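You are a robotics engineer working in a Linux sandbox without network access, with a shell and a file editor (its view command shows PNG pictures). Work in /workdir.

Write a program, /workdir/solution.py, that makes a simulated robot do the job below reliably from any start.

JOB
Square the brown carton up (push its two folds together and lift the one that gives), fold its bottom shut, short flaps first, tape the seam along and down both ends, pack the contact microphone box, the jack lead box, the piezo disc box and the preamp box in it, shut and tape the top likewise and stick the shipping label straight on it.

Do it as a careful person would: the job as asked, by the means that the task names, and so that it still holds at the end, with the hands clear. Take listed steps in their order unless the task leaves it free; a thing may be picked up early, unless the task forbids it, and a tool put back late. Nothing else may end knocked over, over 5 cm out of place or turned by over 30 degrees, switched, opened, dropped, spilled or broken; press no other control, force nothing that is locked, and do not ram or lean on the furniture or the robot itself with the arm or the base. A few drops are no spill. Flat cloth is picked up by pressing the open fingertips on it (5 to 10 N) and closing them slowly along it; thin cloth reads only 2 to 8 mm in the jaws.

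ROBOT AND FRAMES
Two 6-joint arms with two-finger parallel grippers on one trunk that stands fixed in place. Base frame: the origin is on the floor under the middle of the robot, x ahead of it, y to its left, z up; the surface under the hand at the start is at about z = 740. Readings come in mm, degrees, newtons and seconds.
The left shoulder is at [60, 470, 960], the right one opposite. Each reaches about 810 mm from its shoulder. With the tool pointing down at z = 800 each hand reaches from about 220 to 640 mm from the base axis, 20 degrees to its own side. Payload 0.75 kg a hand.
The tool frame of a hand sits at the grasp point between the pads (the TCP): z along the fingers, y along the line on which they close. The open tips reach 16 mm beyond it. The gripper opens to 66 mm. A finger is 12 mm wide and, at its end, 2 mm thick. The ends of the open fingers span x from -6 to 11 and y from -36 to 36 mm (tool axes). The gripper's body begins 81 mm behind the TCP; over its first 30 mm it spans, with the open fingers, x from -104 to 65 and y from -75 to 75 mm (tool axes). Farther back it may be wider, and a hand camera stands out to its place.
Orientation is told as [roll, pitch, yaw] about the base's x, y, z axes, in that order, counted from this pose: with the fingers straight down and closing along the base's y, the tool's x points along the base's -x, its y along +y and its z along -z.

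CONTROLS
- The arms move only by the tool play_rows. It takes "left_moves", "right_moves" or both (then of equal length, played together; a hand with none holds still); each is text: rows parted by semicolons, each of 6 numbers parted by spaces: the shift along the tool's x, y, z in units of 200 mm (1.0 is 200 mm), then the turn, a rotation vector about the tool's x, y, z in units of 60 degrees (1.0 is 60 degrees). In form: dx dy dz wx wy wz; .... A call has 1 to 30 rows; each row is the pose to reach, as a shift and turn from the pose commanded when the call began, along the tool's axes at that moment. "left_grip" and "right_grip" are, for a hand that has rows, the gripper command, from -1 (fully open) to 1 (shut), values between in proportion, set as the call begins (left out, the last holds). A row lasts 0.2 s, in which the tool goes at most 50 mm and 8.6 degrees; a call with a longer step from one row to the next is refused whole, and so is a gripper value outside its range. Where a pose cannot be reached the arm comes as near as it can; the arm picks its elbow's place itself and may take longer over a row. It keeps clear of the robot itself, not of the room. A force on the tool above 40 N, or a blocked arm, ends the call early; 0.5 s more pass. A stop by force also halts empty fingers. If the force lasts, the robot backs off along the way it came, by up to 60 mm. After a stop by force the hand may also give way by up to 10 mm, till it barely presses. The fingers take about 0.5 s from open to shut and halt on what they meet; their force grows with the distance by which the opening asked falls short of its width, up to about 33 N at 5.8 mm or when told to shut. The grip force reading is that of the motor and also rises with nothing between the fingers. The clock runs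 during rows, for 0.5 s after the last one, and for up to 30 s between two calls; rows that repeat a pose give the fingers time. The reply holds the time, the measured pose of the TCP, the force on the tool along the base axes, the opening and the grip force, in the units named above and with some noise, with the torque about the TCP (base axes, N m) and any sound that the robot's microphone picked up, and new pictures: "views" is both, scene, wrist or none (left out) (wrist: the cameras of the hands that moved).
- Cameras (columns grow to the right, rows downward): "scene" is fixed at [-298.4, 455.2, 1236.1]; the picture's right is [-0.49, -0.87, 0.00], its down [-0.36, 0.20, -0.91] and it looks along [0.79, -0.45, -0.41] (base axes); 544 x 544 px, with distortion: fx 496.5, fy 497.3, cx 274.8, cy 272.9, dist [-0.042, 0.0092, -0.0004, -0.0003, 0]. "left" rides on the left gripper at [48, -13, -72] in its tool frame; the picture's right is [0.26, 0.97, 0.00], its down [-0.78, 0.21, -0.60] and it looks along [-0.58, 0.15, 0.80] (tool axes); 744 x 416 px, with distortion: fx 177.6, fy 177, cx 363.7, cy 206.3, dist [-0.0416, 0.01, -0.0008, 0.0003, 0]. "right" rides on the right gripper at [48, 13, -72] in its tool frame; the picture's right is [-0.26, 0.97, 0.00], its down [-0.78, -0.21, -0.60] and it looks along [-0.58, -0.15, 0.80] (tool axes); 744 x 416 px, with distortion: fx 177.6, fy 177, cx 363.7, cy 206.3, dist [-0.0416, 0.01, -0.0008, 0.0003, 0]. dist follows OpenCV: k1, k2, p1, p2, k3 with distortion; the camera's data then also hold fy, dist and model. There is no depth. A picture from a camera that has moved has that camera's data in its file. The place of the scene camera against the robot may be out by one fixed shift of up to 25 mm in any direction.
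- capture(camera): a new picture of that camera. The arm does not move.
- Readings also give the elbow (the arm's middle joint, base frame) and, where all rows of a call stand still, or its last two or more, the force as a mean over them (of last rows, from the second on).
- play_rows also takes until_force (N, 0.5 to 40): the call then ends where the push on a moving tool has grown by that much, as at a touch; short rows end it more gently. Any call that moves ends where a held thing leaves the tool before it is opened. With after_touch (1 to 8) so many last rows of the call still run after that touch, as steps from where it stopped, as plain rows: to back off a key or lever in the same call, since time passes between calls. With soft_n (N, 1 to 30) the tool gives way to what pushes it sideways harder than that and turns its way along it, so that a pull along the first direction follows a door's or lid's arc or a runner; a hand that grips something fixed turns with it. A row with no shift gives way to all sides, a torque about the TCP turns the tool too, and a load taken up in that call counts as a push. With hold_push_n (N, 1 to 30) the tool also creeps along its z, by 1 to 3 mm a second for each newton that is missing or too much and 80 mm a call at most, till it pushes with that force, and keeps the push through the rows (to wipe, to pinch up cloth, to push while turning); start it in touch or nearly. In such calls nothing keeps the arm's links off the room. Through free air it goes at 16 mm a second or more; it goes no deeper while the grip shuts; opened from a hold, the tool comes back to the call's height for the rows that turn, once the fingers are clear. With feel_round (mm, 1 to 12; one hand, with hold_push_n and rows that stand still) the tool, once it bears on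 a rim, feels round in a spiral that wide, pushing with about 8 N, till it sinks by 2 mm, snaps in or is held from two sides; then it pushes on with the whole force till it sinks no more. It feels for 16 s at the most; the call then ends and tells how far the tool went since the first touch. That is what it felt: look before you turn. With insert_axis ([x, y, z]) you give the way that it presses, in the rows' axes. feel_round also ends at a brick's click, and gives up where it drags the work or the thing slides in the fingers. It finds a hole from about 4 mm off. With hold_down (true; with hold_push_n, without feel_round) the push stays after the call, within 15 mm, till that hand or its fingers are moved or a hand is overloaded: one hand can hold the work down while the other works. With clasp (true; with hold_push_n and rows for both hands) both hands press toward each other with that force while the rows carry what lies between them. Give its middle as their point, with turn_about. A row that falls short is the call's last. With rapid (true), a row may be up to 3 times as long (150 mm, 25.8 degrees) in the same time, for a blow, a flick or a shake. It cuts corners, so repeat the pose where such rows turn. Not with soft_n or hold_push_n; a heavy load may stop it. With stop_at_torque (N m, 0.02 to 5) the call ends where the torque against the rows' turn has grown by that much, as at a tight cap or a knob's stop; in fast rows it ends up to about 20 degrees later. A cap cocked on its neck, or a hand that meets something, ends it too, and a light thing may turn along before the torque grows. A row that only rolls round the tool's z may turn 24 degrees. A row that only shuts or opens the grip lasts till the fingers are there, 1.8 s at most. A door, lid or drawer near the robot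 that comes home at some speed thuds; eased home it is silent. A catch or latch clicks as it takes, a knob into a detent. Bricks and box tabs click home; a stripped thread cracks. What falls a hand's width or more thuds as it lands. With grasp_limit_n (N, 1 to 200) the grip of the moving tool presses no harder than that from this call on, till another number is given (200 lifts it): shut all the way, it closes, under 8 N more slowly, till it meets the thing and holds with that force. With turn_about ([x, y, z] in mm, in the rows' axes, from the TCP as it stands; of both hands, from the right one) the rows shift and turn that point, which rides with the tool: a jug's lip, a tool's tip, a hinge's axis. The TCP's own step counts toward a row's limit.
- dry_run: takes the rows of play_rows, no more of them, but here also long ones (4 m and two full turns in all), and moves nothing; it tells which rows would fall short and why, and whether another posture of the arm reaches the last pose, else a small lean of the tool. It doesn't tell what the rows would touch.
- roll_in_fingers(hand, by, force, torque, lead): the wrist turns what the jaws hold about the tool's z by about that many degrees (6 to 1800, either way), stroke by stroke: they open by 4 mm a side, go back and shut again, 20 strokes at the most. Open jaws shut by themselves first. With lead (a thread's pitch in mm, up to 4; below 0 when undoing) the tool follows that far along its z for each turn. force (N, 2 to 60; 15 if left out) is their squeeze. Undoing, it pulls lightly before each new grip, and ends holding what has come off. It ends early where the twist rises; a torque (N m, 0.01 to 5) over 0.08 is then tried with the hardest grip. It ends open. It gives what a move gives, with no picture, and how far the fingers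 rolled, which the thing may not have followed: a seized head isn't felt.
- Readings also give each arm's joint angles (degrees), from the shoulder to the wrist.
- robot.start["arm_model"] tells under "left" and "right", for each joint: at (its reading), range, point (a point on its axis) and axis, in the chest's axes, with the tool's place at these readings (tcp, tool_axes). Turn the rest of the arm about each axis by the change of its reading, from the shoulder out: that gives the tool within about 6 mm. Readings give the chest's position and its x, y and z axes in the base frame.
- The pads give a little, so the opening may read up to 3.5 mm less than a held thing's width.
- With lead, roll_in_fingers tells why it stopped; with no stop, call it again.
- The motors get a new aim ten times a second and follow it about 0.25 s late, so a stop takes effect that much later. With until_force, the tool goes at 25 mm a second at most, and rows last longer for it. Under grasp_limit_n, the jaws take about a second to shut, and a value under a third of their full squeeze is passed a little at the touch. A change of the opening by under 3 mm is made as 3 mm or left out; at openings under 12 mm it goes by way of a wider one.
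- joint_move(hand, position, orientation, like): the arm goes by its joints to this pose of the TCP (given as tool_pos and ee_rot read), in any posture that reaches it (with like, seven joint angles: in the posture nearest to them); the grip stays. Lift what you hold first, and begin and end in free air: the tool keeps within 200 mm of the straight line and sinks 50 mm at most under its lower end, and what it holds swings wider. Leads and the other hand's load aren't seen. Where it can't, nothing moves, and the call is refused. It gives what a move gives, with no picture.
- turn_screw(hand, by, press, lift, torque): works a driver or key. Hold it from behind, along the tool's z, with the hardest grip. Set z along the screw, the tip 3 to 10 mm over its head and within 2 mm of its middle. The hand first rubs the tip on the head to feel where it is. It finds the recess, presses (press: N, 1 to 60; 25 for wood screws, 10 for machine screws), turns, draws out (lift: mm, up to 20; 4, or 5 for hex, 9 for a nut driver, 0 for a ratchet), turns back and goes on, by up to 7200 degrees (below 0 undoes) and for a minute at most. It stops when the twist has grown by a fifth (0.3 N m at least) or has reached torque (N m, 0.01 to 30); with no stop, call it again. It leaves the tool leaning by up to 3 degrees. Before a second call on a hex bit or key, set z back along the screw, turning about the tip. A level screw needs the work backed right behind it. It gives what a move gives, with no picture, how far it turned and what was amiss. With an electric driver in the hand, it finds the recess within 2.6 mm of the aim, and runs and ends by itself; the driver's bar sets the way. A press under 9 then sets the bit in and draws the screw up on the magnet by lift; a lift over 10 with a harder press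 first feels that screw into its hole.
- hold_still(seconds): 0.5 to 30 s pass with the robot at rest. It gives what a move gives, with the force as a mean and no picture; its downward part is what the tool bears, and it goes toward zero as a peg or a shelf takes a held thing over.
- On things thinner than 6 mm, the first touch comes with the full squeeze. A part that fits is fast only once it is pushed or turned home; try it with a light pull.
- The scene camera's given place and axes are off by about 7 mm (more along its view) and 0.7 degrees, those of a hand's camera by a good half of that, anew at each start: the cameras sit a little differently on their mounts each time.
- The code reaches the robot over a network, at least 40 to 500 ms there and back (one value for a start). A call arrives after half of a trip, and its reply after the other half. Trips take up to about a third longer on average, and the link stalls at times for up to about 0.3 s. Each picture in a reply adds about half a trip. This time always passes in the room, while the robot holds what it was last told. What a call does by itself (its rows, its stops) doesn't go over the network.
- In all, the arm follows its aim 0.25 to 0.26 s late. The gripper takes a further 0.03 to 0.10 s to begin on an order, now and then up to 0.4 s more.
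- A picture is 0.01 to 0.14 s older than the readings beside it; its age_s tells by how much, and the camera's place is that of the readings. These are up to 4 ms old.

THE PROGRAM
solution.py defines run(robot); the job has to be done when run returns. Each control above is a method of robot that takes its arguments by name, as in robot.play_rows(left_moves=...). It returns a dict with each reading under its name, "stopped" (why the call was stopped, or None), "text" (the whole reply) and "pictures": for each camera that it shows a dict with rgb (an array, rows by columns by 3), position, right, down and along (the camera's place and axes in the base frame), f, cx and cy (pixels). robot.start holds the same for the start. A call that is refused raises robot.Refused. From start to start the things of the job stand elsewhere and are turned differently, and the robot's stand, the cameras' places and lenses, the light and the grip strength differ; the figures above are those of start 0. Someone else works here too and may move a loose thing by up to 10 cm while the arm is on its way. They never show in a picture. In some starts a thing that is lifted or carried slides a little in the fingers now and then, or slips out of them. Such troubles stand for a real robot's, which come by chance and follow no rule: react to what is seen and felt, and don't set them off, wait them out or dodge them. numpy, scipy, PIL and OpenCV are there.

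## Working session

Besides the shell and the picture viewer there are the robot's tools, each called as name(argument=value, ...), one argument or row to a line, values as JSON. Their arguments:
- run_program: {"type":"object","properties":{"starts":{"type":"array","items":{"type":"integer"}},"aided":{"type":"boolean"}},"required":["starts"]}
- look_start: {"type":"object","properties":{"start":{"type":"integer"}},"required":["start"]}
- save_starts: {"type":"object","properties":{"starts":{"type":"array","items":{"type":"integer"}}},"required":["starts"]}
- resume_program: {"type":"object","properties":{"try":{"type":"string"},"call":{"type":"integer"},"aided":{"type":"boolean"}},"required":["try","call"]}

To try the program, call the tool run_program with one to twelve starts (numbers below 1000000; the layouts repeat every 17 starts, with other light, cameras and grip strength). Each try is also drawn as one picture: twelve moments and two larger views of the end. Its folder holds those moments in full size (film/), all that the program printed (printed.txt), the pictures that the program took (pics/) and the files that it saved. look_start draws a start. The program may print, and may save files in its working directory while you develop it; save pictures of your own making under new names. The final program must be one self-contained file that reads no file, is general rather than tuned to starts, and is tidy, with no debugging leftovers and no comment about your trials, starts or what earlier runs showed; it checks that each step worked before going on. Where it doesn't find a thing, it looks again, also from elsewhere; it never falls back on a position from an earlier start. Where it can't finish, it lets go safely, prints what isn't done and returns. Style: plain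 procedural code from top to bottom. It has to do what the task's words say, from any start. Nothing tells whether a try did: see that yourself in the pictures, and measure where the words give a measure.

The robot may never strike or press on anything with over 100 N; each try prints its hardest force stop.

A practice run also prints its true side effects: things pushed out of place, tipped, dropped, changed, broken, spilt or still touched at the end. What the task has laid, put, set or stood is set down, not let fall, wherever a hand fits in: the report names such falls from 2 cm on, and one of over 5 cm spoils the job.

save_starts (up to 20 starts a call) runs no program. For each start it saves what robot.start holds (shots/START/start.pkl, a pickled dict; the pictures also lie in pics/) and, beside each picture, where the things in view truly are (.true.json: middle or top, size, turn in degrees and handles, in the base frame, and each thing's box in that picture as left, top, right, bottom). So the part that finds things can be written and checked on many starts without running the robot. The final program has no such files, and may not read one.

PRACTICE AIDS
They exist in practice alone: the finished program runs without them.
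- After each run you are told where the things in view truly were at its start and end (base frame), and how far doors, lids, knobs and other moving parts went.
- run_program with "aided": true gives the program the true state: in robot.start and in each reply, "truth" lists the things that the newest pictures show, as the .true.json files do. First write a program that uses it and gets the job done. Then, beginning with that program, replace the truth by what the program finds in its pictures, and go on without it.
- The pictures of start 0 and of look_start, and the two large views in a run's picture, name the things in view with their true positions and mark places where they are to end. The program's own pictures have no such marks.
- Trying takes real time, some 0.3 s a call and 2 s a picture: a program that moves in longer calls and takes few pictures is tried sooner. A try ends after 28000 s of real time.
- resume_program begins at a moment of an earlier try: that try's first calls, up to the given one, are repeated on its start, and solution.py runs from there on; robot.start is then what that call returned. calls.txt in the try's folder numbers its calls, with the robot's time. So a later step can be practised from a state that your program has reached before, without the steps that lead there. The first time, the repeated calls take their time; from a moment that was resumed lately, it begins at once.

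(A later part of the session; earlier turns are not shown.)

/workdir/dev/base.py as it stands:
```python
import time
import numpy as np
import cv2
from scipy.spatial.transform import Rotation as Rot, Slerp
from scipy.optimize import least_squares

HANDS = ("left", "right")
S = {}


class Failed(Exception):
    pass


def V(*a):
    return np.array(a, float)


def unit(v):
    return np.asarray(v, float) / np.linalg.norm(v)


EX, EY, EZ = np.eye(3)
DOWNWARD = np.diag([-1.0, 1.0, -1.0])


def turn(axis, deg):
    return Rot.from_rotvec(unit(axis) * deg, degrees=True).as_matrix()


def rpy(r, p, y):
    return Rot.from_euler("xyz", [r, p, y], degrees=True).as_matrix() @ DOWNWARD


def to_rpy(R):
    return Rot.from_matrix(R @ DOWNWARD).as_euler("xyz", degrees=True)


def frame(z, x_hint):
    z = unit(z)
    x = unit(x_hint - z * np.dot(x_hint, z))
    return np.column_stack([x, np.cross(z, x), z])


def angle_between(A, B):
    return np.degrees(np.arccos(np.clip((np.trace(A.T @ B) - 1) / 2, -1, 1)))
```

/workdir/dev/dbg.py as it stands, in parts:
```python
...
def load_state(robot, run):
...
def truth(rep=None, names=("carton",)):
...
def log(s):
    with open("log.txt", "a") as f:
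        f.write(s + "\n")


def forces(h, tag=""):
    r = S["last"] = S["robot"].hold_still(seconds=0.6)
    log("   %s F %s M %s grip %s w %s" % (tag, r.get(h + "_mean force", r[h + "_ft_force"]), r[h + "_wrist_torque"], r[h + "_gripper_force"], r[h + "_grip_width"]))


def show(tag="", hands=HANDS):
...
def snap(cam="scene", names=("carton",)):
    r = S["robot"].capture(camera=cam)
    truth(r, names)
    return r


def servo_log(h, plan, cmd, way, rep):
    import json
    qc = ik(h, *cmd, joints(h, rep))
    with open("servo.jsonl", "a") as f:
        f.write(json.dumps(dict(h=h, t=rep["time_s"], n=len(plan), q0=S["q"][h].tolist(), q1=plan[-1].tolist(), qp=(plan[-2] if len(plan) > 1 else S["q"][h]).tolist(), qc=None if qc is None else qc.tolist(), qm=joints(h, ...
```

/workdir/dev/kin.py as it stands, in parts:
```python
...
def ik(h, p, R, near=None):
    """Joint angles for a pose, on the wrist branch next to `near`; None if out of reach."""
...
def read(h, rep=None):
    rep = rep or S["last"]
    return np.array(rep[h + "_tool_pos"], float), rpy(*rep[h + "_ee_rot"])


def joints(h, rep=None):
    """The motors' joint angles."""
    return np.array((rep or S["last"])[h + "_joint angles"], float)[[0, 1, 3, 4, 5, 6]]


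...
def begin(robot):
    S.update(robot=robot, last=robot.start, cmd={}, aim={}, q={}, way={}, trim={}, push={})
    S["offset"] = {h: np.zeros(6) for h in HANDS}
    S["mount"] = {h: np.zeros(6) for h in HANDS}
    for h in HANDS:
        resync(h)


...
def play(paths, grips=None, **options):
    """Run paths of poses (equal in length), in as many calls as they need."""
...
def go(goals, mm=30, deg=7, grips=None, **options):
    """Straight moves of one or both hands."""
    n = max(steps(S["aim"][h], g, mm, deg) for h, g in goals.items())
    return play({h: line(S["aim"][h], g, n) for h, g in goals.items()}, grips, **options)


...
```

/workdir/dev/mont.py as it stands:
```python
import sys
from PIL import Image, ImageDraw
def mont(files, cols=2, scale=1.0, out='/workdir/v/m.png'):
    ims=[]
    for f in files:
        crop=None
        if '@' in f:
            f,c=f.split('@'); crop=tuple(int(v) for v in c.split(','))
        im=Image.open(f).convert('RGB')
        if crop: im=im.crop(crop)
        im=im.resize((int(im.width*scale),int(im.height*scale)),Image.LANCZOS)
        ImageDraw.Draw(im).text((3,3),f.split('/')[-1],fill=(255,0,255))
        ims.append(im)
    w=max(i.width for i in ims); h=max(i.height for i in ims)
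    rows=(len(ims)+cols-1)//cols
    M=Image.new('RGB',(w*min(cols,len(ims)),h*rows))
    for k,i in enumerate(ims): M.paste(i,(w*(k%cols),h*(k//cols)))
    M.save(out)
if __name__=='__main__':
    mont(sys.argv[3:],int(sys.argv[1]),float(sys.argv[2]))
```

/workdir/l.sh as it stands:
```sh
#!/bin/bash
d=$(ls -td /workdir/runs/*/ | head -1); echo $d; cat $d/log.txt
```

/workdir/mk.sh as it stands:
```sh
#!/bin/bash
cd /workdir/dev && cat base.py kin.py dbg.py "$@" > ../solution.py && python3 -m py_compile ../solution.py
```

View /workdir/v/m.png

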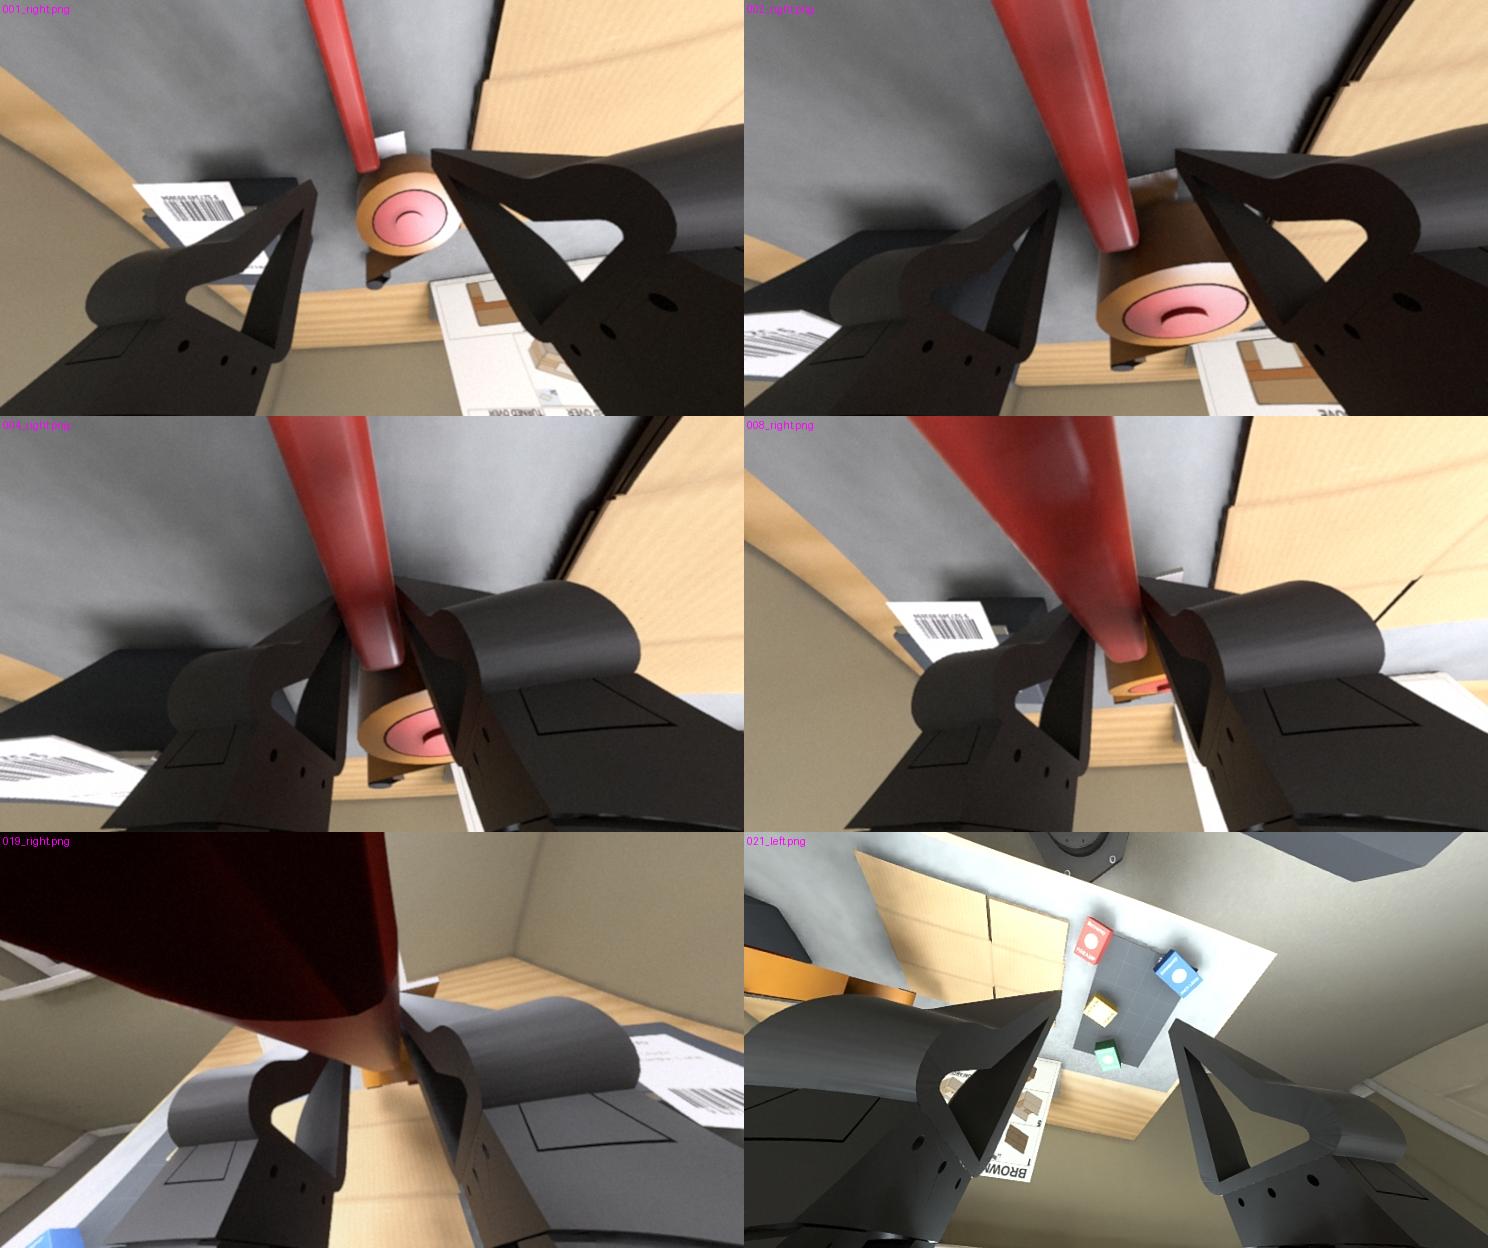

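```bash
cd /workdir
cat > dev/e8.py <<'EOF'
def run(robot):
    load_state(robot, "013_start2")
    GT = np.column_stack([V(-0.8, 0, 0.6), V(0, 1, 0), V(-0.6, 0, -0.8)])
    roller = V(-42, 17, 32) + GT @ V(141.5, -50.5, 0)
    def at(y, z, lean, x=475):
        G = turn(EX, lean) @ np.column_stack([-EZ, -EY, -EX])
        R = G @ GT.T
        return V(x, y, z) - R @ roller, R
    RL = frame(V(0, -0.5, -1), V(0, 1, 0))
    go({"left": (V(475, 170, 790), RL), "right": at(-140, 800, 0)}, grips={"left": 66}, mm=20, deg=5, views="both"); show("above"); truth(names=("gun", "tape"))
    go({"left": (V(475, 170, 756), RL)}, mm=5); show("pin")
    for z in (780, 770, 762, 755):
        go({"right": at(-140, z, 0)}, mm=4); show("z%d" % z, ["right"])
    snap("left", ("gun", "tape"))
    for y in (-120, -80, -40):
        go({"right": at(y, 755, 0)}, mm=5); show("y%d" % y, ["right"]); forces("right")
        snap("left", ("gun", "tape"))
    go({"right": at(-20, 785, 0)}, mm=5, views="both"); show("lift", ["right"]); forces("right"); snap("left", ("gun", "tape"))
    go({"right": at(-20, 830, 0)}, mm=5, views="both"); show("lift", ["right"]); forces("right"); snap("left", ("gun", "tape"))
    go({"right": at(-20, 850, 30)}, mm=8, deg=3, views="both"); show("lean", ["right"]); forces("right"); snap("left", ("gun", "tape"))
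    log(S["last"]["text"])
EOF
./mk.sh e8.py; tail -4 runs/013_start2/calls.txt
```

```text
15 29.5 s play_rows
16 33.9 s play_rows
17 35.2 s hold_still
18 35.3 s capture
```

resume_program(
  try="runs/013_start2",
  call=16,
  aided=true,
)

```text
start 2: the program ran to its end; ended at 68 s after 25 calls; force stops 0; side effects: pk carton left is still touched; pk gun is still touched; picture: runs/014_start2/film.png
truly, at the start (base frame, mm): contact microphone box middle [626.0, 345.0, 767.0], turned 122.0 degrees; brown carton inside top [432.0, 85.0, 818.0], turned -90.0 degrees; jack lead box middle [378.0, 418.0, 765.0], turned 158.0 degrees; piezo disc box middle [503.0, 290.0, 763.0], turned -22.0 degrees; preamp box middle [370.0, 242.0, 762.0], turned 78.0 degrees; shipping label middle [504.0, -426.0, 815.0], turned -98.0 degrees; brown carton back bottom flap middle [388.0, -65.0, 751.0], turned to 0.0 degrees (shut 90.0, open 0.0); brown carton front bottom flap middle [388.0, 85.0, 742.0], turned to 0.0 degrees (shut 90.0, open 0.0); brown carton left bottom flap middle [392.0, 115.0, 748.0], turned to 0.0 degrees (shut 90.0, open 0.0); order board middle [503.0, 354.0, 744.0], turned -93.0 degrees; brown carton back wall middle [475.0, -65.0, 751.0], turned to 178.0 degrees (shut 90.0, open 0.0); brown carton left wall middle [475.0, 115.0, 748.0], turned to 2.0 degrees (shut 90.0, open 0.0); brown carton left top flap middle [557.0, 115.0, 748.0], turned to 0.0 degrees (shut 90.0, open 0.0); brown carton back top flap middle [561.0, -65.0, 751.0], turned to 0.0 degrees (shut 90.0, open 0.0); brown carton front top flap middle [561.0, 85.0, 742.0], turned to 0.0 degrees (shut 90.0, open 0.0); red tape gun middle [498.0, -258.0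, 769.0], turned 6.0 degrees
truly, at the end (base frame, mm): brown carton middle [479.0, 82.0, 742.0], turned -90.0 degrees; contact microphone box middle [626.0, 345.0, 767.0], turned 122.0 degrees; brown carton inside top [436.0, 82.0, 818.0], turned -90.0 degrees; jack lead box middle [378.0, 418.0, 765.0], turned 158.0 degrees; piezo disc box middle [503.0, 290.0, 763.0], turned -22.0 degrees; preamp box middle [370.0, 242.0, 762.0], turned 78.0 degrees; shipping label middle [504.0, -426.0, 815.0], turned -98.0 degrees; brown carton left wall middle [479.0, 112.0, 748.0], turned to 2.0 degrees (shut 90.0, open 0.0); red tape gun middle [473.0, -137.0, 936.0], turned 91.0 degrees; brown carton left top flap middle [561.0, 111.0, 748.0], turned to 0.0 degrees (shut 90.0, open 0.0); brown carton left bottom flap middle [396.0, 112.0, 748.0], turned to 0.0 degrees (shut 90.0, open 0.0); brown carton front top flap middle [565.0, 81.0, 742.0], turned to 0.0 degrees (shut 90.0, open 0.0); brown carton front bottom flap middle [392.0, 82.0, 742.0], turned to 0.0 degrees (shut 90.0, open 0.0); order board middle [503.0, 354.0, 744.0], turned -93.0 degrees; brown carton back wall middle [478.0, -68.0, 751.0], turned to 178.0 degrees (shut 90.0, open 0.0); brown carton back top flap middle [565.0, -69.0, 751.0], turned to 0.0 degrees (shut 90.0, open 0.0)
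truly, parts that move: brown carton back bottom flap turns from 90 (shut) to 0 (open) degrees: 0 at the start, 0 to 0 on the way, 0 at the end; brown carton front bottom flap turns from 90 (shut) to 0 (open) degrees: 0 at the start, 0 to 0 on the way, 0 at the end; brown carton left bottom flap turns from 90 (shut) to 0 (open) degrees: 0 at the start, 0 to 0 on the way, 0 at the end; brown carton back wall turns from 90 (shut) to 0 (open) degrees: 178 at the start, 178 to 178 on the way, 178 at the end; brown carton left wall turns from 90 (shut) to 0 (open) degrees: 2 at the start, 2 to 2 on the way, 2 at the end; brown carton left top flap turns from 90 (shut) to 0 (open) degrees: 0 at the start, 0 to 0 on the way, 0 at the end; brown carton back top flap turns from 90 (shut) to 0 (open) degrees: 0 at the start, 0 to 0 on the way, 0 at the end; brown carton front top flap turns from 90 (shut) to 0 (open) degrees: 0 at the start, 0 to 0 on the way, 0 at the end
state /workdir/runs/013_start2/state_00033.9.pkl time 33.9
```

```bash
cd /workdir && ./l.sh | cut -c1-250
```

```text
/workdir/runs/014_start2/
above t=38.5  | l [476,170,790] off [1,0,0] F [-6,3,1] w 65.9 | r [473,-175,982] off [-1,-1,-12] F [2,2,-10] w 21.6
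   truth: red tape gun [472, -191, 930] yaw 95.0 tilt 90
pin t=40.6  | l [480,169,765] off [5,-1,9] F [-8,7,16] w 65.9 | r [473,-174,983] off [-1,-1,-12] F [1,2,-9] w 21.6
z780 t=42.5  | r [473,-176,968] off [-2,-2,-7] F [0,1,-2] w 21.6
z770 t=43.6  | r [473,-175,957] off [-1,-2,-7] F [0,1,0] w 21.6
z762 t=44.6  | r [475,-175,957] off [0,-1,1] F [0,1,5] w 21.6
z755 t=45.6  | r [476,-173,956] off [2,0,7] F [0,0,9] w 21.6
   truth: red tape gun [477, -188, 904] yaw 58.0 tilt 91
y-120 t=47.2  | r [477,-154,956] off [2,-1,7] F [-3,-6,5] w 21.6
    F [-3.22, -6.06, 5.61] M [0.45, 0.1, 0.23] grip 33.1 w 21.6
   truth: red tape gun [476, -169, 904] yaw 68.0 tilt 91
y-80 t=50.8  | r [478,-115,956] off [3,-2,6] F [-4,-6,5] w 21.6
    F [-3.53, -6.92, 4.8] M [0.36, 0.09, 0.25] grip 32.5 w 21.6
   truth: red tape gun [477, -129, 904] yaw 71.0 tilt 91
y-40 t=54.3  | r [477,-76,956] off [3,-2,6] F [-4,-9,4] w 21.6
    F [-3.68, -7.49, 4.45] M [0.36, 0.02, 0.21] grip 33.1 w 21.6
   truth: red tape gun [477, -90, 904] yaw 78.0 tilt 90
lift t=57.9  | r [473,-55,971] off [-2,-1,-9] F [-5,-9,-5] w 21.6
    F [-4.62, -7.76, -4.62] M [0.22, -0.1, 0.16] grip 33.1 w 21.6
   truth: red tape gun [471, -71, 921] yaw 149.0 tilt 89
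lift t=62.0  | r [472,-52,1006] off [-2,1,-18] F [2,2,-10] w 21.6
    F [3.97, 5.46, -8.02] M [0.17, 0.02, 0.07] grip 32.5 w 21.6
   truth: red tape gun [471, -69, 957] yaw -172.0 tilt 89
lean t=66.5  | r [474,-147,988] off [0,-1,-13] F [8,7,-5] w 21.6
    F [7.11, 7.21, -5.49] M [-0.07, 0.07, -0.12] grip 33.1 w 21.6
   truth: red tape gun [473, -137, 936] yaw 91.0 tilt 89
time_s: 67.8
left_tool_pos: [474.9, 168.0, 761.3]
left_ee_rot: [1.3, -25.3, -93.4]
left_ft_force: [-4.1, 3.0, 14.4]
left_mean force: [-4.43, 3.67, 12.91]
left_wrist_torque: [0.06, 0.52, -0.13]
left_grip_width: 65.9
left_gripper_force: 0.1
left_joint angles: [27.6, 42.2, 0.0, 89.8, 35.0, 41.4, -90.8]
left_elbow: [277.9, 356.0, 1142.0]
right_tool_pos: [472.1, -151.8, 987.2]
right_ee_rot: [-40.3, 43.1, 150.5]
right_ft_force: [7.3, 6.7, -5.6]
right_mean force: [7.11, 7.21, -5.49]
right_wrist_torque: [-0.07, 0.07, -0.12]
right_grip_width: 21.6
right_gripper_force: 33.1
right_joint angles: [44.9, 8.6, 0.0, 111.3, -72.8, 20.0, -60.2]
right_elbow: [134.1, -397.0, 1248.1]
chest position: [-0.2, -0.2, 960.0]
chest axes: [[1.0, 0.0, 0.0002], [0.0, 1.0, 0.0], [-0.0002, 0.0, 1.0]]
```

```bash
cd /workdir && P=runs/014_start2/pics; ls $P/*.png | xargs -n1 basename | tr '\n' ' '; python3 dev/mont.py 3 1.7 $(ls $P/*_left.png | tail -6 | sed 's/$/@200,100,500,340/')
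```

```text
021_right.png 021_scene.png 022_left.png 022_right.png 022_scene.png 029_left.png 032_left.png 036_left.png 039_left.png 040_right.png 040_scene.png 042_left.png 043_right.png 043_scene.png 045_left.png 046_right.png 046_scene.png 048_left.png 
```

View /workdir/v/m.png

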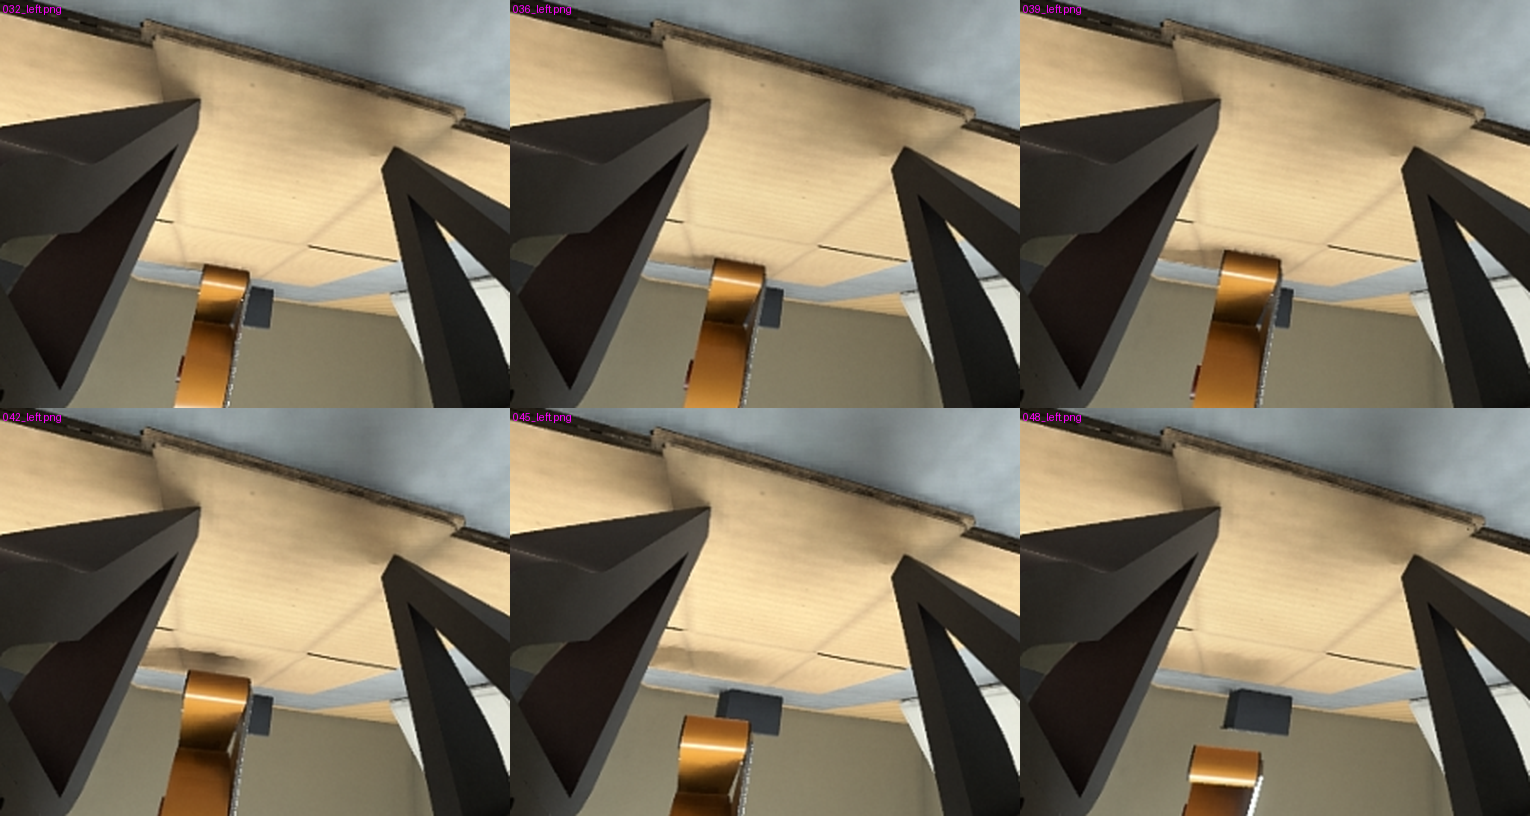

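View /workdir/runs/014_start2/film.png

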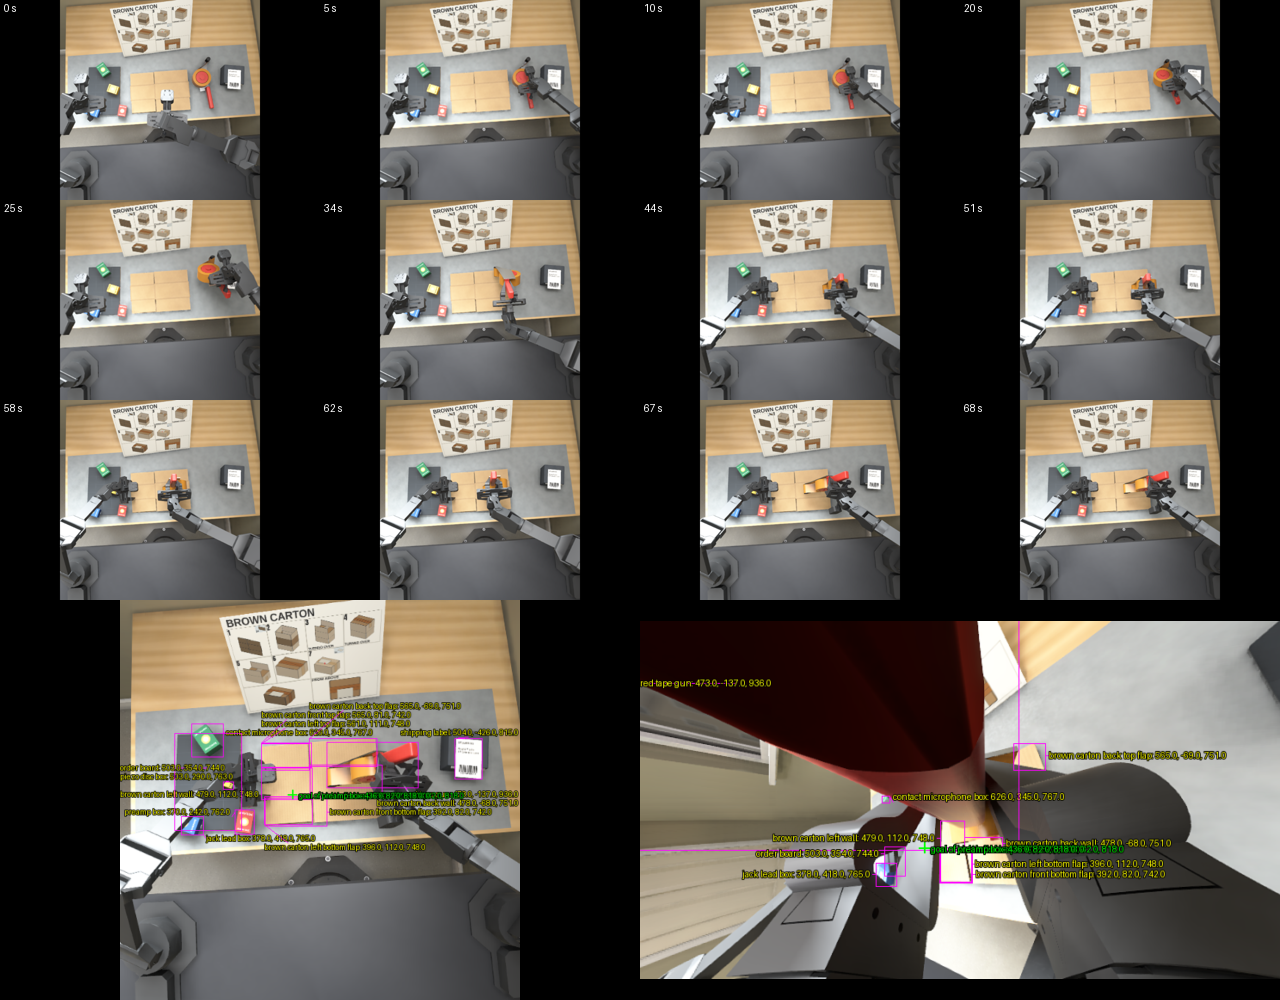

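```bash
cd /workdir && cat > dev/e8.py <<'EOF'
def run(robot):
    load_state(robot, "013_start2")
    GT = np.column_stack([V(-0.8, 0, 0.6), V(0, 1, 0), V(-0.6, 0, -0.8)])
    roller = V(-42, 17, 32) + GT @ V(141.5, -50.5, 0)
    def at(y, z, lean, x=475):
        G = turn(EX, lean) @ np.column_stack([-EZ, -EY, -EX])
        R = G @ GT.T
        return V(x, y, z) - R @ roller, R
    RL = frame(V(0, -0.8, -1), V(0, -1, 0))
    go({"left": (V(475, 170, 790), RL), "right": at(-140, 800, 0)}, grips={"left": 66}, mm=20, deg=5); show("above")
    go({"left": (V(475, 170, 756), RL)}, mm=5); show("pin")
    for x, lean, z in [(375, 0, 755), (475, 30, 755), (475, -30, 750), (420, 0, 740)]:
        go({"right": at(-130, 800, lean, x)}, mm=25, deg=5)
        go({"right": at(-130, z, lean, x)}, mm=8); show("down %s" % [x, lean], ["right"])
        go({"right": at(-60, z, lean, x)}, mm=6); show("roll", ["right"]); forces("right")
        go({"right": at(-50, 820, lean, x)}, mm=8); show("lift", ["right"]); forces("right"); snap("left", ("gun", "tape"))
    go({"right": at(-250, 900, 0)}, mm=25, deg=5, views="scene")
EOF
./mk.sh e8.py
```

```text
(no output)
```

resume_program(
  try="runs/013_start2",
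  call=16,
)

```text
start 2: the program crashed; ended at 74 s after 20 calls; force stops 0; side effects: pk carton left is still touched; pk gun is still touched; pk discs is still touched; picture: runs/015_start2/film.png
truly, at the start (base frame, mm): contact microphone box middle [626.0, 345.0, 767.0], turned 122.0 degrees; brown carton inside top [432.0, 85.0, 818.0], turned -90.0 degrees; jack lead box middle [378.0, 418.0, 765.0], turned 158.0 degrees; piezo disc box middle [503.0, 290.0, 763.0], turned -22.0 degrees; preamp box middle [370.0, 242.0, 762.0], turned 78.0 degrees; shipping label middle [504.0, -426.0, 815.0], turned -98.0 degrees; brown carton back bottom flap middle [388.0, -65.0, 751.0], turned to 0.0 degrees (shut 90.0, open 0.0); brown carton front bottom flap middle [388.0, 85.0, 742.0], turned to 0.0 degrees (shut 90.0, open 0.0); brown carton left bottom flap middle [392.0, 115.0, 748.0], turned to 0.0 degrees (shut 90.0, open 0.0); order board middle [503.0, 354.0, 744.0], turned -93.0 degrees; brown carton back wall middle [475.0, -65.0, 751.0], turned to 178.0 degrees (shut 90.0, open 0.0); brown carton left wall middle [475.0, 115.0, 748.0], turned to 2.0 degrees (shut 90.0, open 0.0); brown carton left top flap middle [557.0, 115.0, 748.0], turned to 0.0 degrees (shut 90.0, open 0.0); brown carton back top flap middle [561.0, -65.0, 751.0], turned to 0.0 degrees (shut 90.0, open 0.0); brown carton front top flap middle [561.0, 85.0, 742.0], turned to 0.0 degrees (shut 90.0, open 0.0); red tape gun middle [498.0, -258.0, 769.0], turned 6.0 degrees
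truly, at the end (base frame, mm): contact microphone box middle [627.0, 345.0, 767.0], turned 122.0 degrees; jack lead box middle [379.0, 418.0, 765.0], turned 158.0 degrees; piezo disc box middle [506.0, 289.0, 763.0], turned -22.0 degrees; preamp box middle [369.0, 240.0, 762.0], turned 78.0 degrees; shipping label middle [504.0, -426.0, 815.0], turned -98.0 degrees; brown carton left wall middle [475.0, 115.0, 753.0], turned to 2.0 degrees (shut 90.0, open 0.0); red tape gun middle [479.0, -38.0, 909.0], turned -90.0 degrees; brown carton left top flap middle [558.0, 114.0, 753.0], turned to 0.0 degrees (shut 90.0, open 0.0); brown carton left bottom flap middle [393.0, 115.0, 753.0], turned to 0.0 degrees (shut 90.0, open 0.0); brown carton front top flap middle [561.0, 84.0, 745.0], turned to -0.0 degrees (shut 90.0, open 0.0); brown carton front bottom flap middle [389.0, 85.0, 745.0], turned to -0.0 degrees (shut 90.0, open 0.0); order board middle [504.0, 353.0, 744.0], turned -93.0 degrees; brown carton back wall middle [474.0, -65.0, 749.0], turned to 178.0 degrees (shut 90.0, open 0.0); brown carton back top flap middle [561.0, -66.0, 749.0], turned to 0.0 degrees (shut 90.0, open 0.0); brown carton back bottom flap middle [388.0, -65.0, 749.0], turned to 0.4 degrees (shut 90.0, open 0.0); carton leaflet middle [822.0, 19.0, 873.0], turned -86.0 degrees
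truly, parts that move: brown carton back bottom flap turns from 90 (shut) to 0 (open) degrees: 0 at the start, 0 to 0.5 on the way, 0.4 at the end; brown carton front bottom flap turns from 90 (shut) to 0 (open) degrees: 0 at the start, 0 to 0 on the way, -0 at the end; brown carton left bottom flap turns from 90 (shut) to 0 (open) degrees: 0 at the start, 0 to 0 on the way, 0 at the end; brown carton back wall turns from 90 (shut) to 0 (open) degrees: 178 at the start, 178 to 178 on the way, 178 at the end; brown carton left wall turns from 90 (shut) to 0 (open) degrees: 2 at the start, 2 to 2 on the way, 2 at the end; brown carton left top flap turns from 90 (shut) to 0 (open) degrees: 0 at the start, 0 to 0 on the way, 0 at the end; brown carton back top flap turns from 90 (shut) to 0 (open) degrees: 0 at the start, 0 to 0 on the way, 0 at the end; brown carton front top flap turns from 90 (shut) to 0 (open) degrees: 0 at the start, 0 to 0 on the way, -0 at the end
state /workdir/runs/013_start2/state_00033.9.pkl time 33.9
Traceback (most recent call last):
  File "solution.py", line 316, in run
    go({"right": at(-50, 820, lean, x)}, mm=8); show("lift", ["right"]); forces("right"); snap("left", ("gun", "tape"))
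    ~~^^^^^^^^^^^^^^^^^^^^^^^^^^^^^^^^^^^^^^^^
  File "solution.py", line 211, in go
    return play({h: line(S["aim"][h], g, n) for h, g in goals.items()}, grips, **options)
  File "solution.py", line 197, in play
    raise Failed("the %s arm cannot reach %s" % (h, np.round(paths[h][-1][0])))
<run_path>.Failed: the right arm cannot reach [ 475.   18. 1005.]
```

```bash
cd /workdir && ./l.sh | cut -c1-250; P=$(ls -td runs/*/ | head -1)pics; python3 dev/mont.py 3 1.2 $(ls $P/*_left.png | tail -4 | sed 's/$/@150,0,600,300/') $(ls $P/*_scene.png | tail -1)@100,100,544,400
```

```text
/workdir/runs/015_start2/
above t=38.5  | l [478,170,791] off [3,0,1] F [-1,1,2] w 65.9 | r [473,-175,981] off [-2,-1,-13] F [2,3,-10] w 21.6
pin t=40.5  | l [481,168,766] off [6,-2,10] F [-11,5,21] w 65.9 | r [473,-174,982] off [-2,-1,-12] F [3,3,-9] w 21.6
down [375,0] t=43.9  | r [374,-161,953] off [0,2,4] F [0,0,8] w 21.6
roll t=46.9  | r [377,-95,955] off [3,-1,5] F [-2,-7,4] w 21.6
    F [-1.97, -7.18, 4.16] M [0.3, 0.1, 0.22] grip 32.7 w 21.6
lift t=50.5  | r [373,-85,1002] off [-2,-1,-12] F [2,2,-10] w 21.6
    F [1.76, 1.7, -9.52] M [0.27, -0.08, 0.2] grip 32.5 w 21.6
   truth: 
down [475,30] t=56.1  | r [473,-256,906] off [-1,0,-1] F [0,0,2] w 21.6
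roll t=59.1  | r [475,-187,907] off [1,-1,0] F [-4,-5,3] w 21.6
    F [-3.84, -5.23, 2.75] M [0.5, 0.16, 0.14] grip 33.0 w 21.6
lift t=62.7  | r [472,-177,959] off [-3,-1,-12] F [2,2,-8] w 21.6
    F [1.91, 2.31, -8.73] M [-0.22, -0.1, -0.14] grip 32.7 w 21.6
   truth: 
down [475,-30] t=69.4  | r [474,-59,942] off [0,3,7] F [0,1,7] w 21.6
roll t=72.4  | r [479,4,941] off [5,-4,6] F [-6,-14,5] w 21.6
    F [-6.07, -14.56, 4.0] M [-0.53, -0.24, 0.22] grip 33.4 w 21.6
```

View /workdir/v/m.png

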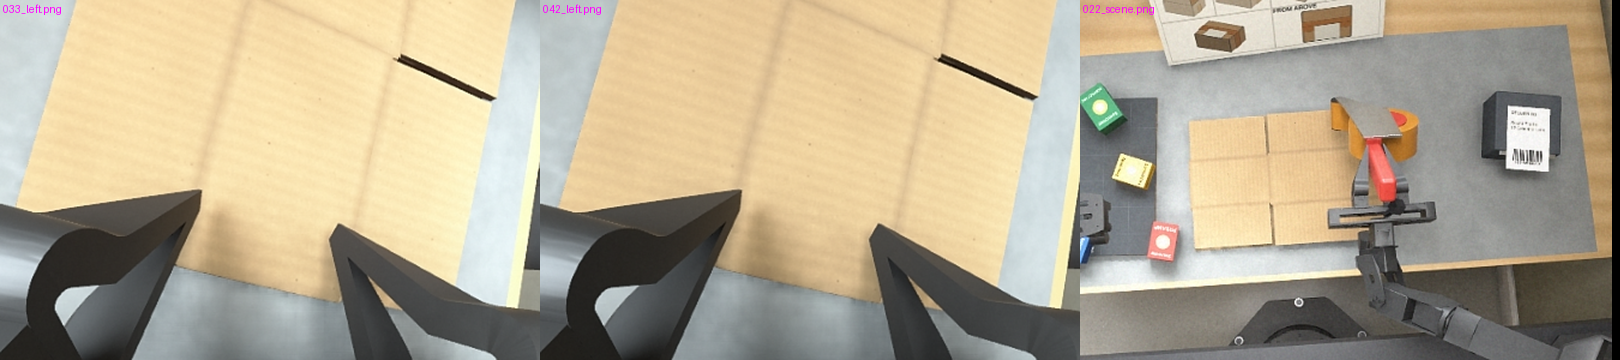

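```bash
cd /workdir && ls runs/015_start2/film; P=runs/015_start2/film; python3 dev/mont.py 3 2.2 $(ls $P/*.png | tail -6 | sed 's/$/@200,150,430,320/')
```

```text
00_30s.png
01_34s.png
02_34s.png
03_40s.png
04_47s.png
05_54s.png
06_54s.png
07_60s.png
08_67s.png
09_72s.png
10_72s.png
11_74s.png
```

View /workdir/v/m.png

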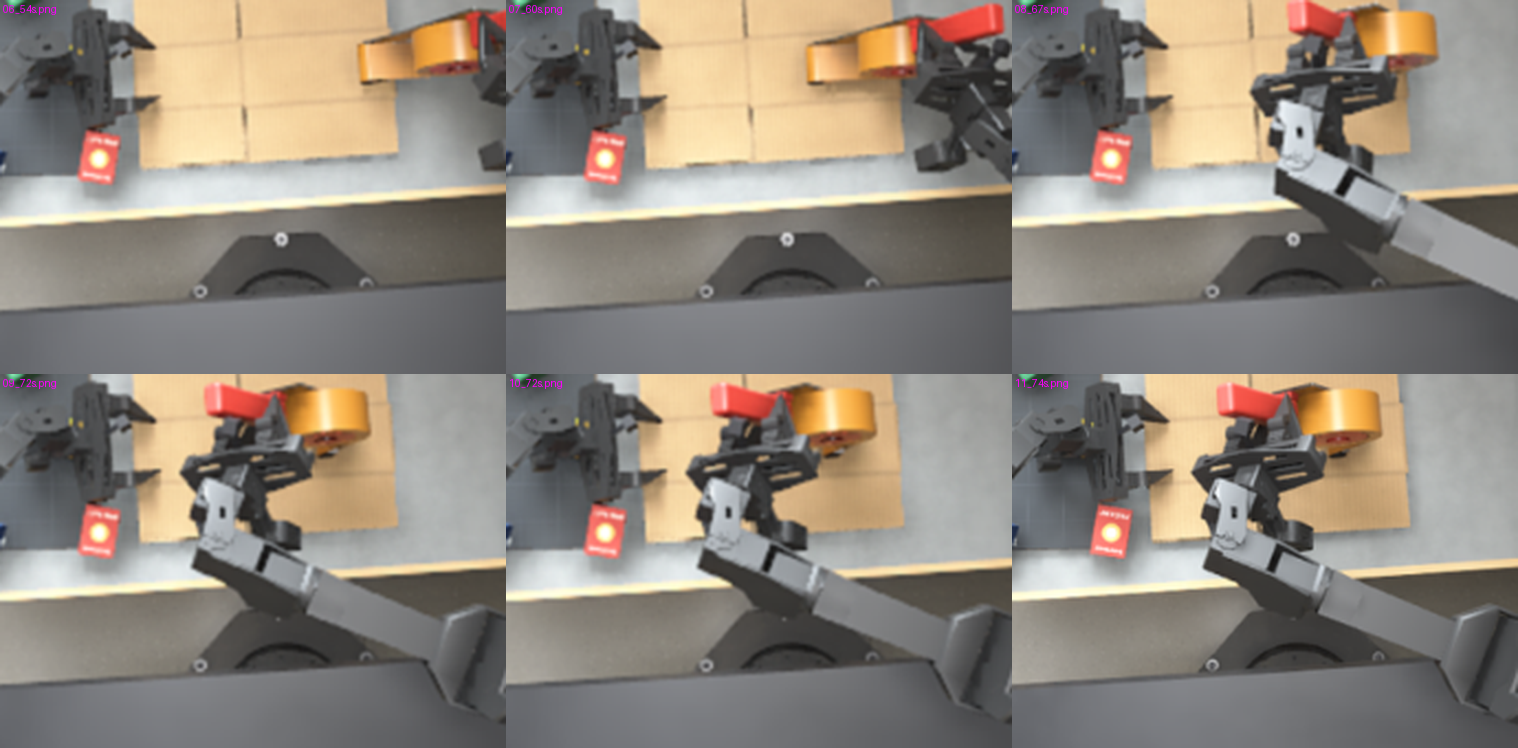

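```bash
cd /workdir
cat > dev/e6.py <<'EOF'
def edge(p, R, up=0): return (p - R @ V(-6, 0, 16 - up), R)
def tip(p, R): return (p - 16 * R[:, 2], R)

def run(robot):
    load_state(robot, "011_start2")
    X, YB = 442, -16
    def at(a):
        R = frame(V(0, np.interp(a, [16, 90], [-0.1, 0.5]), -1), V(0, -1, 0))
        a = np.radians(a)
        return edge(V(X, YB - 4 - 150 * np.cos(a), 747 + 150 * np.sin(a)), R, 12)
    L = S["aim"]["left"]
    for a0, a1, f in [(16, 30, 8), (30, 62, 0)]:
        play({"left": [L] * 12, "right": [at(a) for a in np.linspace(a0, a1, 13)[1:]]}, push={"left": V(0, -f, 0), "right": V(0, f, 0)}); show("a%d" % a1)
    snap()
    p, R = at(25)
    play({"right": [at(a) for a in np.linspace(62, 25, 7)[1:]] + [(p + V(0, -20, 0), R)]})
    RL = frame(V(1, -0.3, -1), EZ)
    go({"left": (L[0] + V(0, 10, 110), L[1])}); snap(); show("free")
    go({"left": tip(V(330, 100, 850), RL)}); go({"left": tip(V(340, 90, 760), RL)}, views="wrist"); go({"left": tip(V(372, 80, 752), RL)}, mm=10)
    go({"left": tip(V(372, 80, 742), RL)}, mm=5, views="both"); show("pin"); truth()
    X = 470
    def at2(a):
        R = frame(V(np.interp(a, [20, 120], [0, 0.45]), np.interp(a, [20, 90], [0.3, 0.55]), -1), V(0, -1, 0))
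        u = np.interp(a, [20, 90], [14, 25])
        a = np.radians(a)
        return edge(V(X, YB - 4 - 150 * np.cos(a), 745 + 150 * np.sin(a)), R, u)
    p, R = at2(22)
    go({"right": (p + V(0, -15, 0), R)})
    play({"right": [at2(a) for a in np.linspace(22, 90, 18)]}, views="scene"); show("a90"); truth()
    for a1 in (110, 130):
        play({"right": [at2(a) for a in np.linspace(90, a1, 9)[1:]]}, views="scene"); show("a%d" % a1); truth()
        play({"right": [at2(a) for a in np.linspace(a1, 60, 12)[1:]]}, views="scene"); show("off"); truth()
        robot.hold_still(seconds=5); snap()
        if a1 < 130: play({"right": [at2(a) for a in np.linspace(60, 90, 6)]})
EOF
./mk.sh e6.py
```

```text
(no output)
```

resume_program(
  try="runs/011_start2",
  call=13,
  aided=true,
)

```text
start 2: the program ran to its end; ended at 65 s after 21 calls; force stops 0; side effects: none; picture: runs/016_start2/film.png
truly, at the start (base frame, mm): contact microphone box middle [626.0, 345.0, 767.0], turned 122.0 degrees; brown carton inside top [432.0, 85.0, 818.0], turned -90.0 degrees; jack lead box middle [378.0, 418.0, 765.0], turned 158.0 degrees; piezo disc box middle [503.0, 290.0, 763.0], turned -22.0 degrees; preamp box middle [370.0, 242.0, 762.0], turned 78.0 degrees; shipping label middle [504.0, -426.0, 815.0], turned -98.0 degrees; brown carton back bottom flap middle [388.0, -65.0, 751.0], turned to 0.0 degrees (shut 90.0, open 0.0); brown carton front bottom flap middle [388.0, 85.0, 742.0], turned to 0.0 degrees (shut 90.0, open 0.0); brown carton left bottom flap middle [392.0, 115.0, 748.0], turned to 0.0 degrees (shut 90.0, open 0.0); order board middle [503.0, 354.0, 744.0], turned -93.0 degrees; brown carton back wall middle [475.0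, -65.0, 751.0], turned to 178.0 degrees (shut 90.0, open 0.0); brown carton left wall middle [475.0, 115.0, 748.0], turned to 2.0 degrees (shut 90.0, open 0.0); brown carton left top flap middle [557.0, 115.0, 748.0], turned to 0.0 degrees (shut 90.0, open 0.0); brown carton back top flap middle [561.0, -65.0, 751.0], turned to 0.0 degrees (shut 90.0, open 0.0); brown carton front top flap middle [561.0, 85.0, 742.0], turned to 0.0 degrees (shut 90.0, open 0.0); red tape gun middle [498.0, -258.0, 769.0], turned 6.0 degrees
truly, at the end (base frame, mm): brown carton middle [479.0, 99.0, 742.0], turned -92.0 degrees; contact microphone box middle [626.0, 345.0, 767.0], turned 122.0 degrees; brown carton inside top [437.0, 101.0, 818.0], turned -92.0 degrees; jack lead box middle [378.0, 418.0, 765.0], turned 158.0 degrees; piezo disc box middle [503.0, 290.0, 763.0], turned -22.0 degrees; preamp box middle [369.0, 241.0, 762.0], turned 78.0 degrees; shipping label middle [504.0, -426.0, 815.0], turned -98.0 degrees; brown carton back wall middle [475.0, -42.0, 796.0], turned to 160.4 degrees (shut 90.0, open 0.0); brown carton right wall middle [474.0, -77.0, 767.0], turned to 19.6 degrees (shut 90.0, open 0.0); brown carton left bottom flap middle [398.0, 137.0, 771.0], turned to 0.0 degrees (shut 90.0, open 0.0); brown carton back bottom flap middle [389.0, -39.0, 796.0], turned to 0.0 degrees (shut 90.0, open 0.0); brown carton front bottom flap middle [393.0, 102.0, 742.0], turned to 0.4 degrees (shut 90.0, open 0.0); brown carton back top flap middle [561.0, -44.0, 796.0], turned to 0.0 degrees (shut 90.0, open 0.0); brown carton right bottom flap middle [392.0, -74.0, 767.0], turned to 0.0 degrees (shut 90.0, open 0.0); brown carton right top flap middle [556.0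, -79.0, 767.0], turned to -0.0 degrees (shut 90.0, open 0.0); brown carton left wall middle [480.0, 134.0, 771.0], turned to 19.7 degrees (shut 90.0, open 0.0)
truly, parts that move: brown carton back bottom flap turns from 90 (shut) to 0 (open) degrees: 0 at the start, 0 to 0 on the way, 0 at the end; brown carton front bottom flap turns from 90 (shut) to 0 (open) degrees: 0 at the start, 0 to 0.4 on the way, 0.4 at the end; brown carton left bottom flap turns from 90 (shut) to 0 (open) degrees: 0 at the start, 0 to 0 on the way, 0 at the end; brown carton back wall turns from 90 (shut) to 0 (open) degrees: 178 at the start, 119.9 to 178 on the way, 160.4 at the end; brown carton left wall turns from 90 (shut) to 0 (open) degrees: 2 at the start, 2 to 60.1 on the way, 19.7 at the end; brown carton left top flap turns from 90 (shut) to 0 (open) degrees: 0 at the start, 0 to 0 on the way, 0 at the end; brown carton back top flap turns from 90 (shut) to 0 (open) degrees: 0 at the start, 0 to 0 on the way, 0 at the end; brown carton front top flap turns from 90 (shut) to 0 (open) degrees: 0 at the start, 0 to 0 on the way, 0 at the end
state /workdir/runs/011_start2/state_00018.5.pkl time 18.5
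```

```bash
cd /workdir && ./l.sh | cut -c1-250
```

```text
/workdir/runs/016_start2/
a30 t=21.6  | l [445,199,757] off [3,-4,1] F [-1,8,5] w 0.0 | r [446,-155,824] off [4,1,-2] F [8,-2,-2] w 0.0
a62 t=24.8  | l [445,200,757] off [3,-3,1] F [-1,1,4] w 0.0 | r [448,-104,881] off [6,-6,-1] F [-5,-7,-1] w 0.0
   truth: Kb=0 Kt=0 Kw=120 brown carton [481, 87, 743] yaw -90.0 tilt 1 fb=0 lb=0 lt=0 lw=60 rb=0 rt=-0 rw=60
   truth: Kb=0 Kt=0 Kw=161 brown carton [479, 87, 742] yaw -91.0 tilt 0 lb=0 lw=19 rb=0 rt=-0 rw=19
free t=28.3  | l [440,214,861] off [-2,0,-5] F [1,0,-4] w 0.0 | r [441,-183,810] off [-1,-2,-5] F [9,6,-4] w 0.0
pin t=35.3  | l [322,101,840] off [0,0,0] F [-2,4,3] w 0.0 | r [440,-184,811] off [-2,-2,-4] F [6,4,-3] w 0.0
   truth: Kb=0 Kt=0 Kw=161 brown carton [479, 87, 742] yaw -91.0 tilt 0 fb=0 lb=0 rb=0 rt=-0 rw=19
a90 t=41.0  | l [323,100,841] off [0,-1,1] F [-2,3,2] w 0.0 | r [472,-21,883] off [-1,0,-2] F [-5,-6,2] w 0.0
   truth: Kb=0 Kt=0 Kw=160 brown carton [479, 99, 742] yaw -92.0 tilt 0 fb=0 lb=0 lw=20 rb=0 rt=-0 rw=20
a110 t=43.3  | l [322,100,840] off [0,-1,0] F [-1,3,3] w 0.0 | r [472,30,873] off [-2,-1,-3] F [-7,-9,1] w 0.0
   truth: Kb=0 Kt=0 Kw=160 brown carton [479, 99, 742] yaw -92.0 tilt 0 fb=0 lb=0 lt=0 lw=20 rb=0 rw=20
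off t=46.2  | l [323,100,840] off [0,-1,0] F [-1,1,2] w 0.0 | r [468,-99,860] off [-3,0,-9] F [9,7,-4] w 0.0
   truth: Kb=0 Kt=0 Kw=160 brown carton [479, 99, 742] yaw -92.0 tilt 0 fb=0 lb=0 lw=20 rb=0 rt=-0 rw=20
   truth: Kb=0 Kt=0 Kw=160 brown carton [479, 99, 742] yaw -92.0 tilt 0 fb=0 lb=0 lw=20 rb=0 rt=-0 rw=20
a130 t=56.0  | l [323,99,840] off [0,-2,0] F [-1,2,2] w 0.0 | r [473,74,849] off [-1,-1,-2] F [-9,-12,1] w 0.0
   truth: Kb=0 Kt=0 Kw=160 brown carton [479, 99, 742] yaw -92.0 tilt 0 fb=0 ft=0 lb=0 lt=0 lw=20 rw=20
off t=58.9  | l [323,99,840] off [0,-2,0] F [-1,2,1] w 0.0 | r [470,-99,862] off [-1,0,-6] F [9,7,-3] w 0.0
   truth: Kb=0 Kt=0 Kw=160 brown carton [479, 99, 742] yaw -92.0 tilt 0 fb=0 lb=0 lw=20 rb=0 rt=-0 rw=20
   truth: Kb=0 Kt=0 Kw=160 brown carton [479, 99, 742] yaw -92.0 tilt 0 fb=0 lb=0 lw=20 rb=0 rt=-0 rw=20
```

```bash
cd /workdir && python3 - <<'EOF'
s=open('dev/dbg.py').read()
s=s.replace('''    qc = ik(h, *cmd, joints(h, rep))
''','''    qc = ik(h, *cmd, joints(h, rep))
    extra = [l for l in rep["text"].split("\\n") if not l.startswith(("time_s", "left_", "right_", "chest", "truth", "picture", "scene"))]
    if extra:
        log("   !! " + " / ".join(extra)[:330])
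''')
open('dev/dbg.py','w').write(s)
EOF
cat > dev/e9.py <<'EOF'
def tip(p, R): return (p - 16 * R[:, 2], R)
def dry(h, poses):
    p0, R0 = S["cmd"][h]
    rows = []
    for p, R in poses:
        spin = Rot.from_matrix(R0.T @ R).as_rotvec(degrees=True)
        rows.append(" ".join("%.5f" % v for v in (*(R0.T @ (p - p0) / 200), *(spin / 60))))
    return S["robot"].dry_run(**{h + "_moves": ";".join(rows)})

def run(robot):
    begin(robot)
    RL = frame(V(1, -0.3, -1), EZ)
    go({"left": tip(V(400, 100, 900), RL)}); show()
    for z in (850, 800, 745):
        for x in (400, 370, 340, 310):
            log("%d %d " % (x, z) + dry("left", [tip(V(x, 100, z), RL)])["text"][:250].replace("\n", " "))
    go({"left": tip(V(330, 100, 850), RL)}); show()
    go({"left": tip(V(340, 90, 760), RL)}, views="both"); show()
EOF
./mk.sh e9.py
```

```text
(no output)
```

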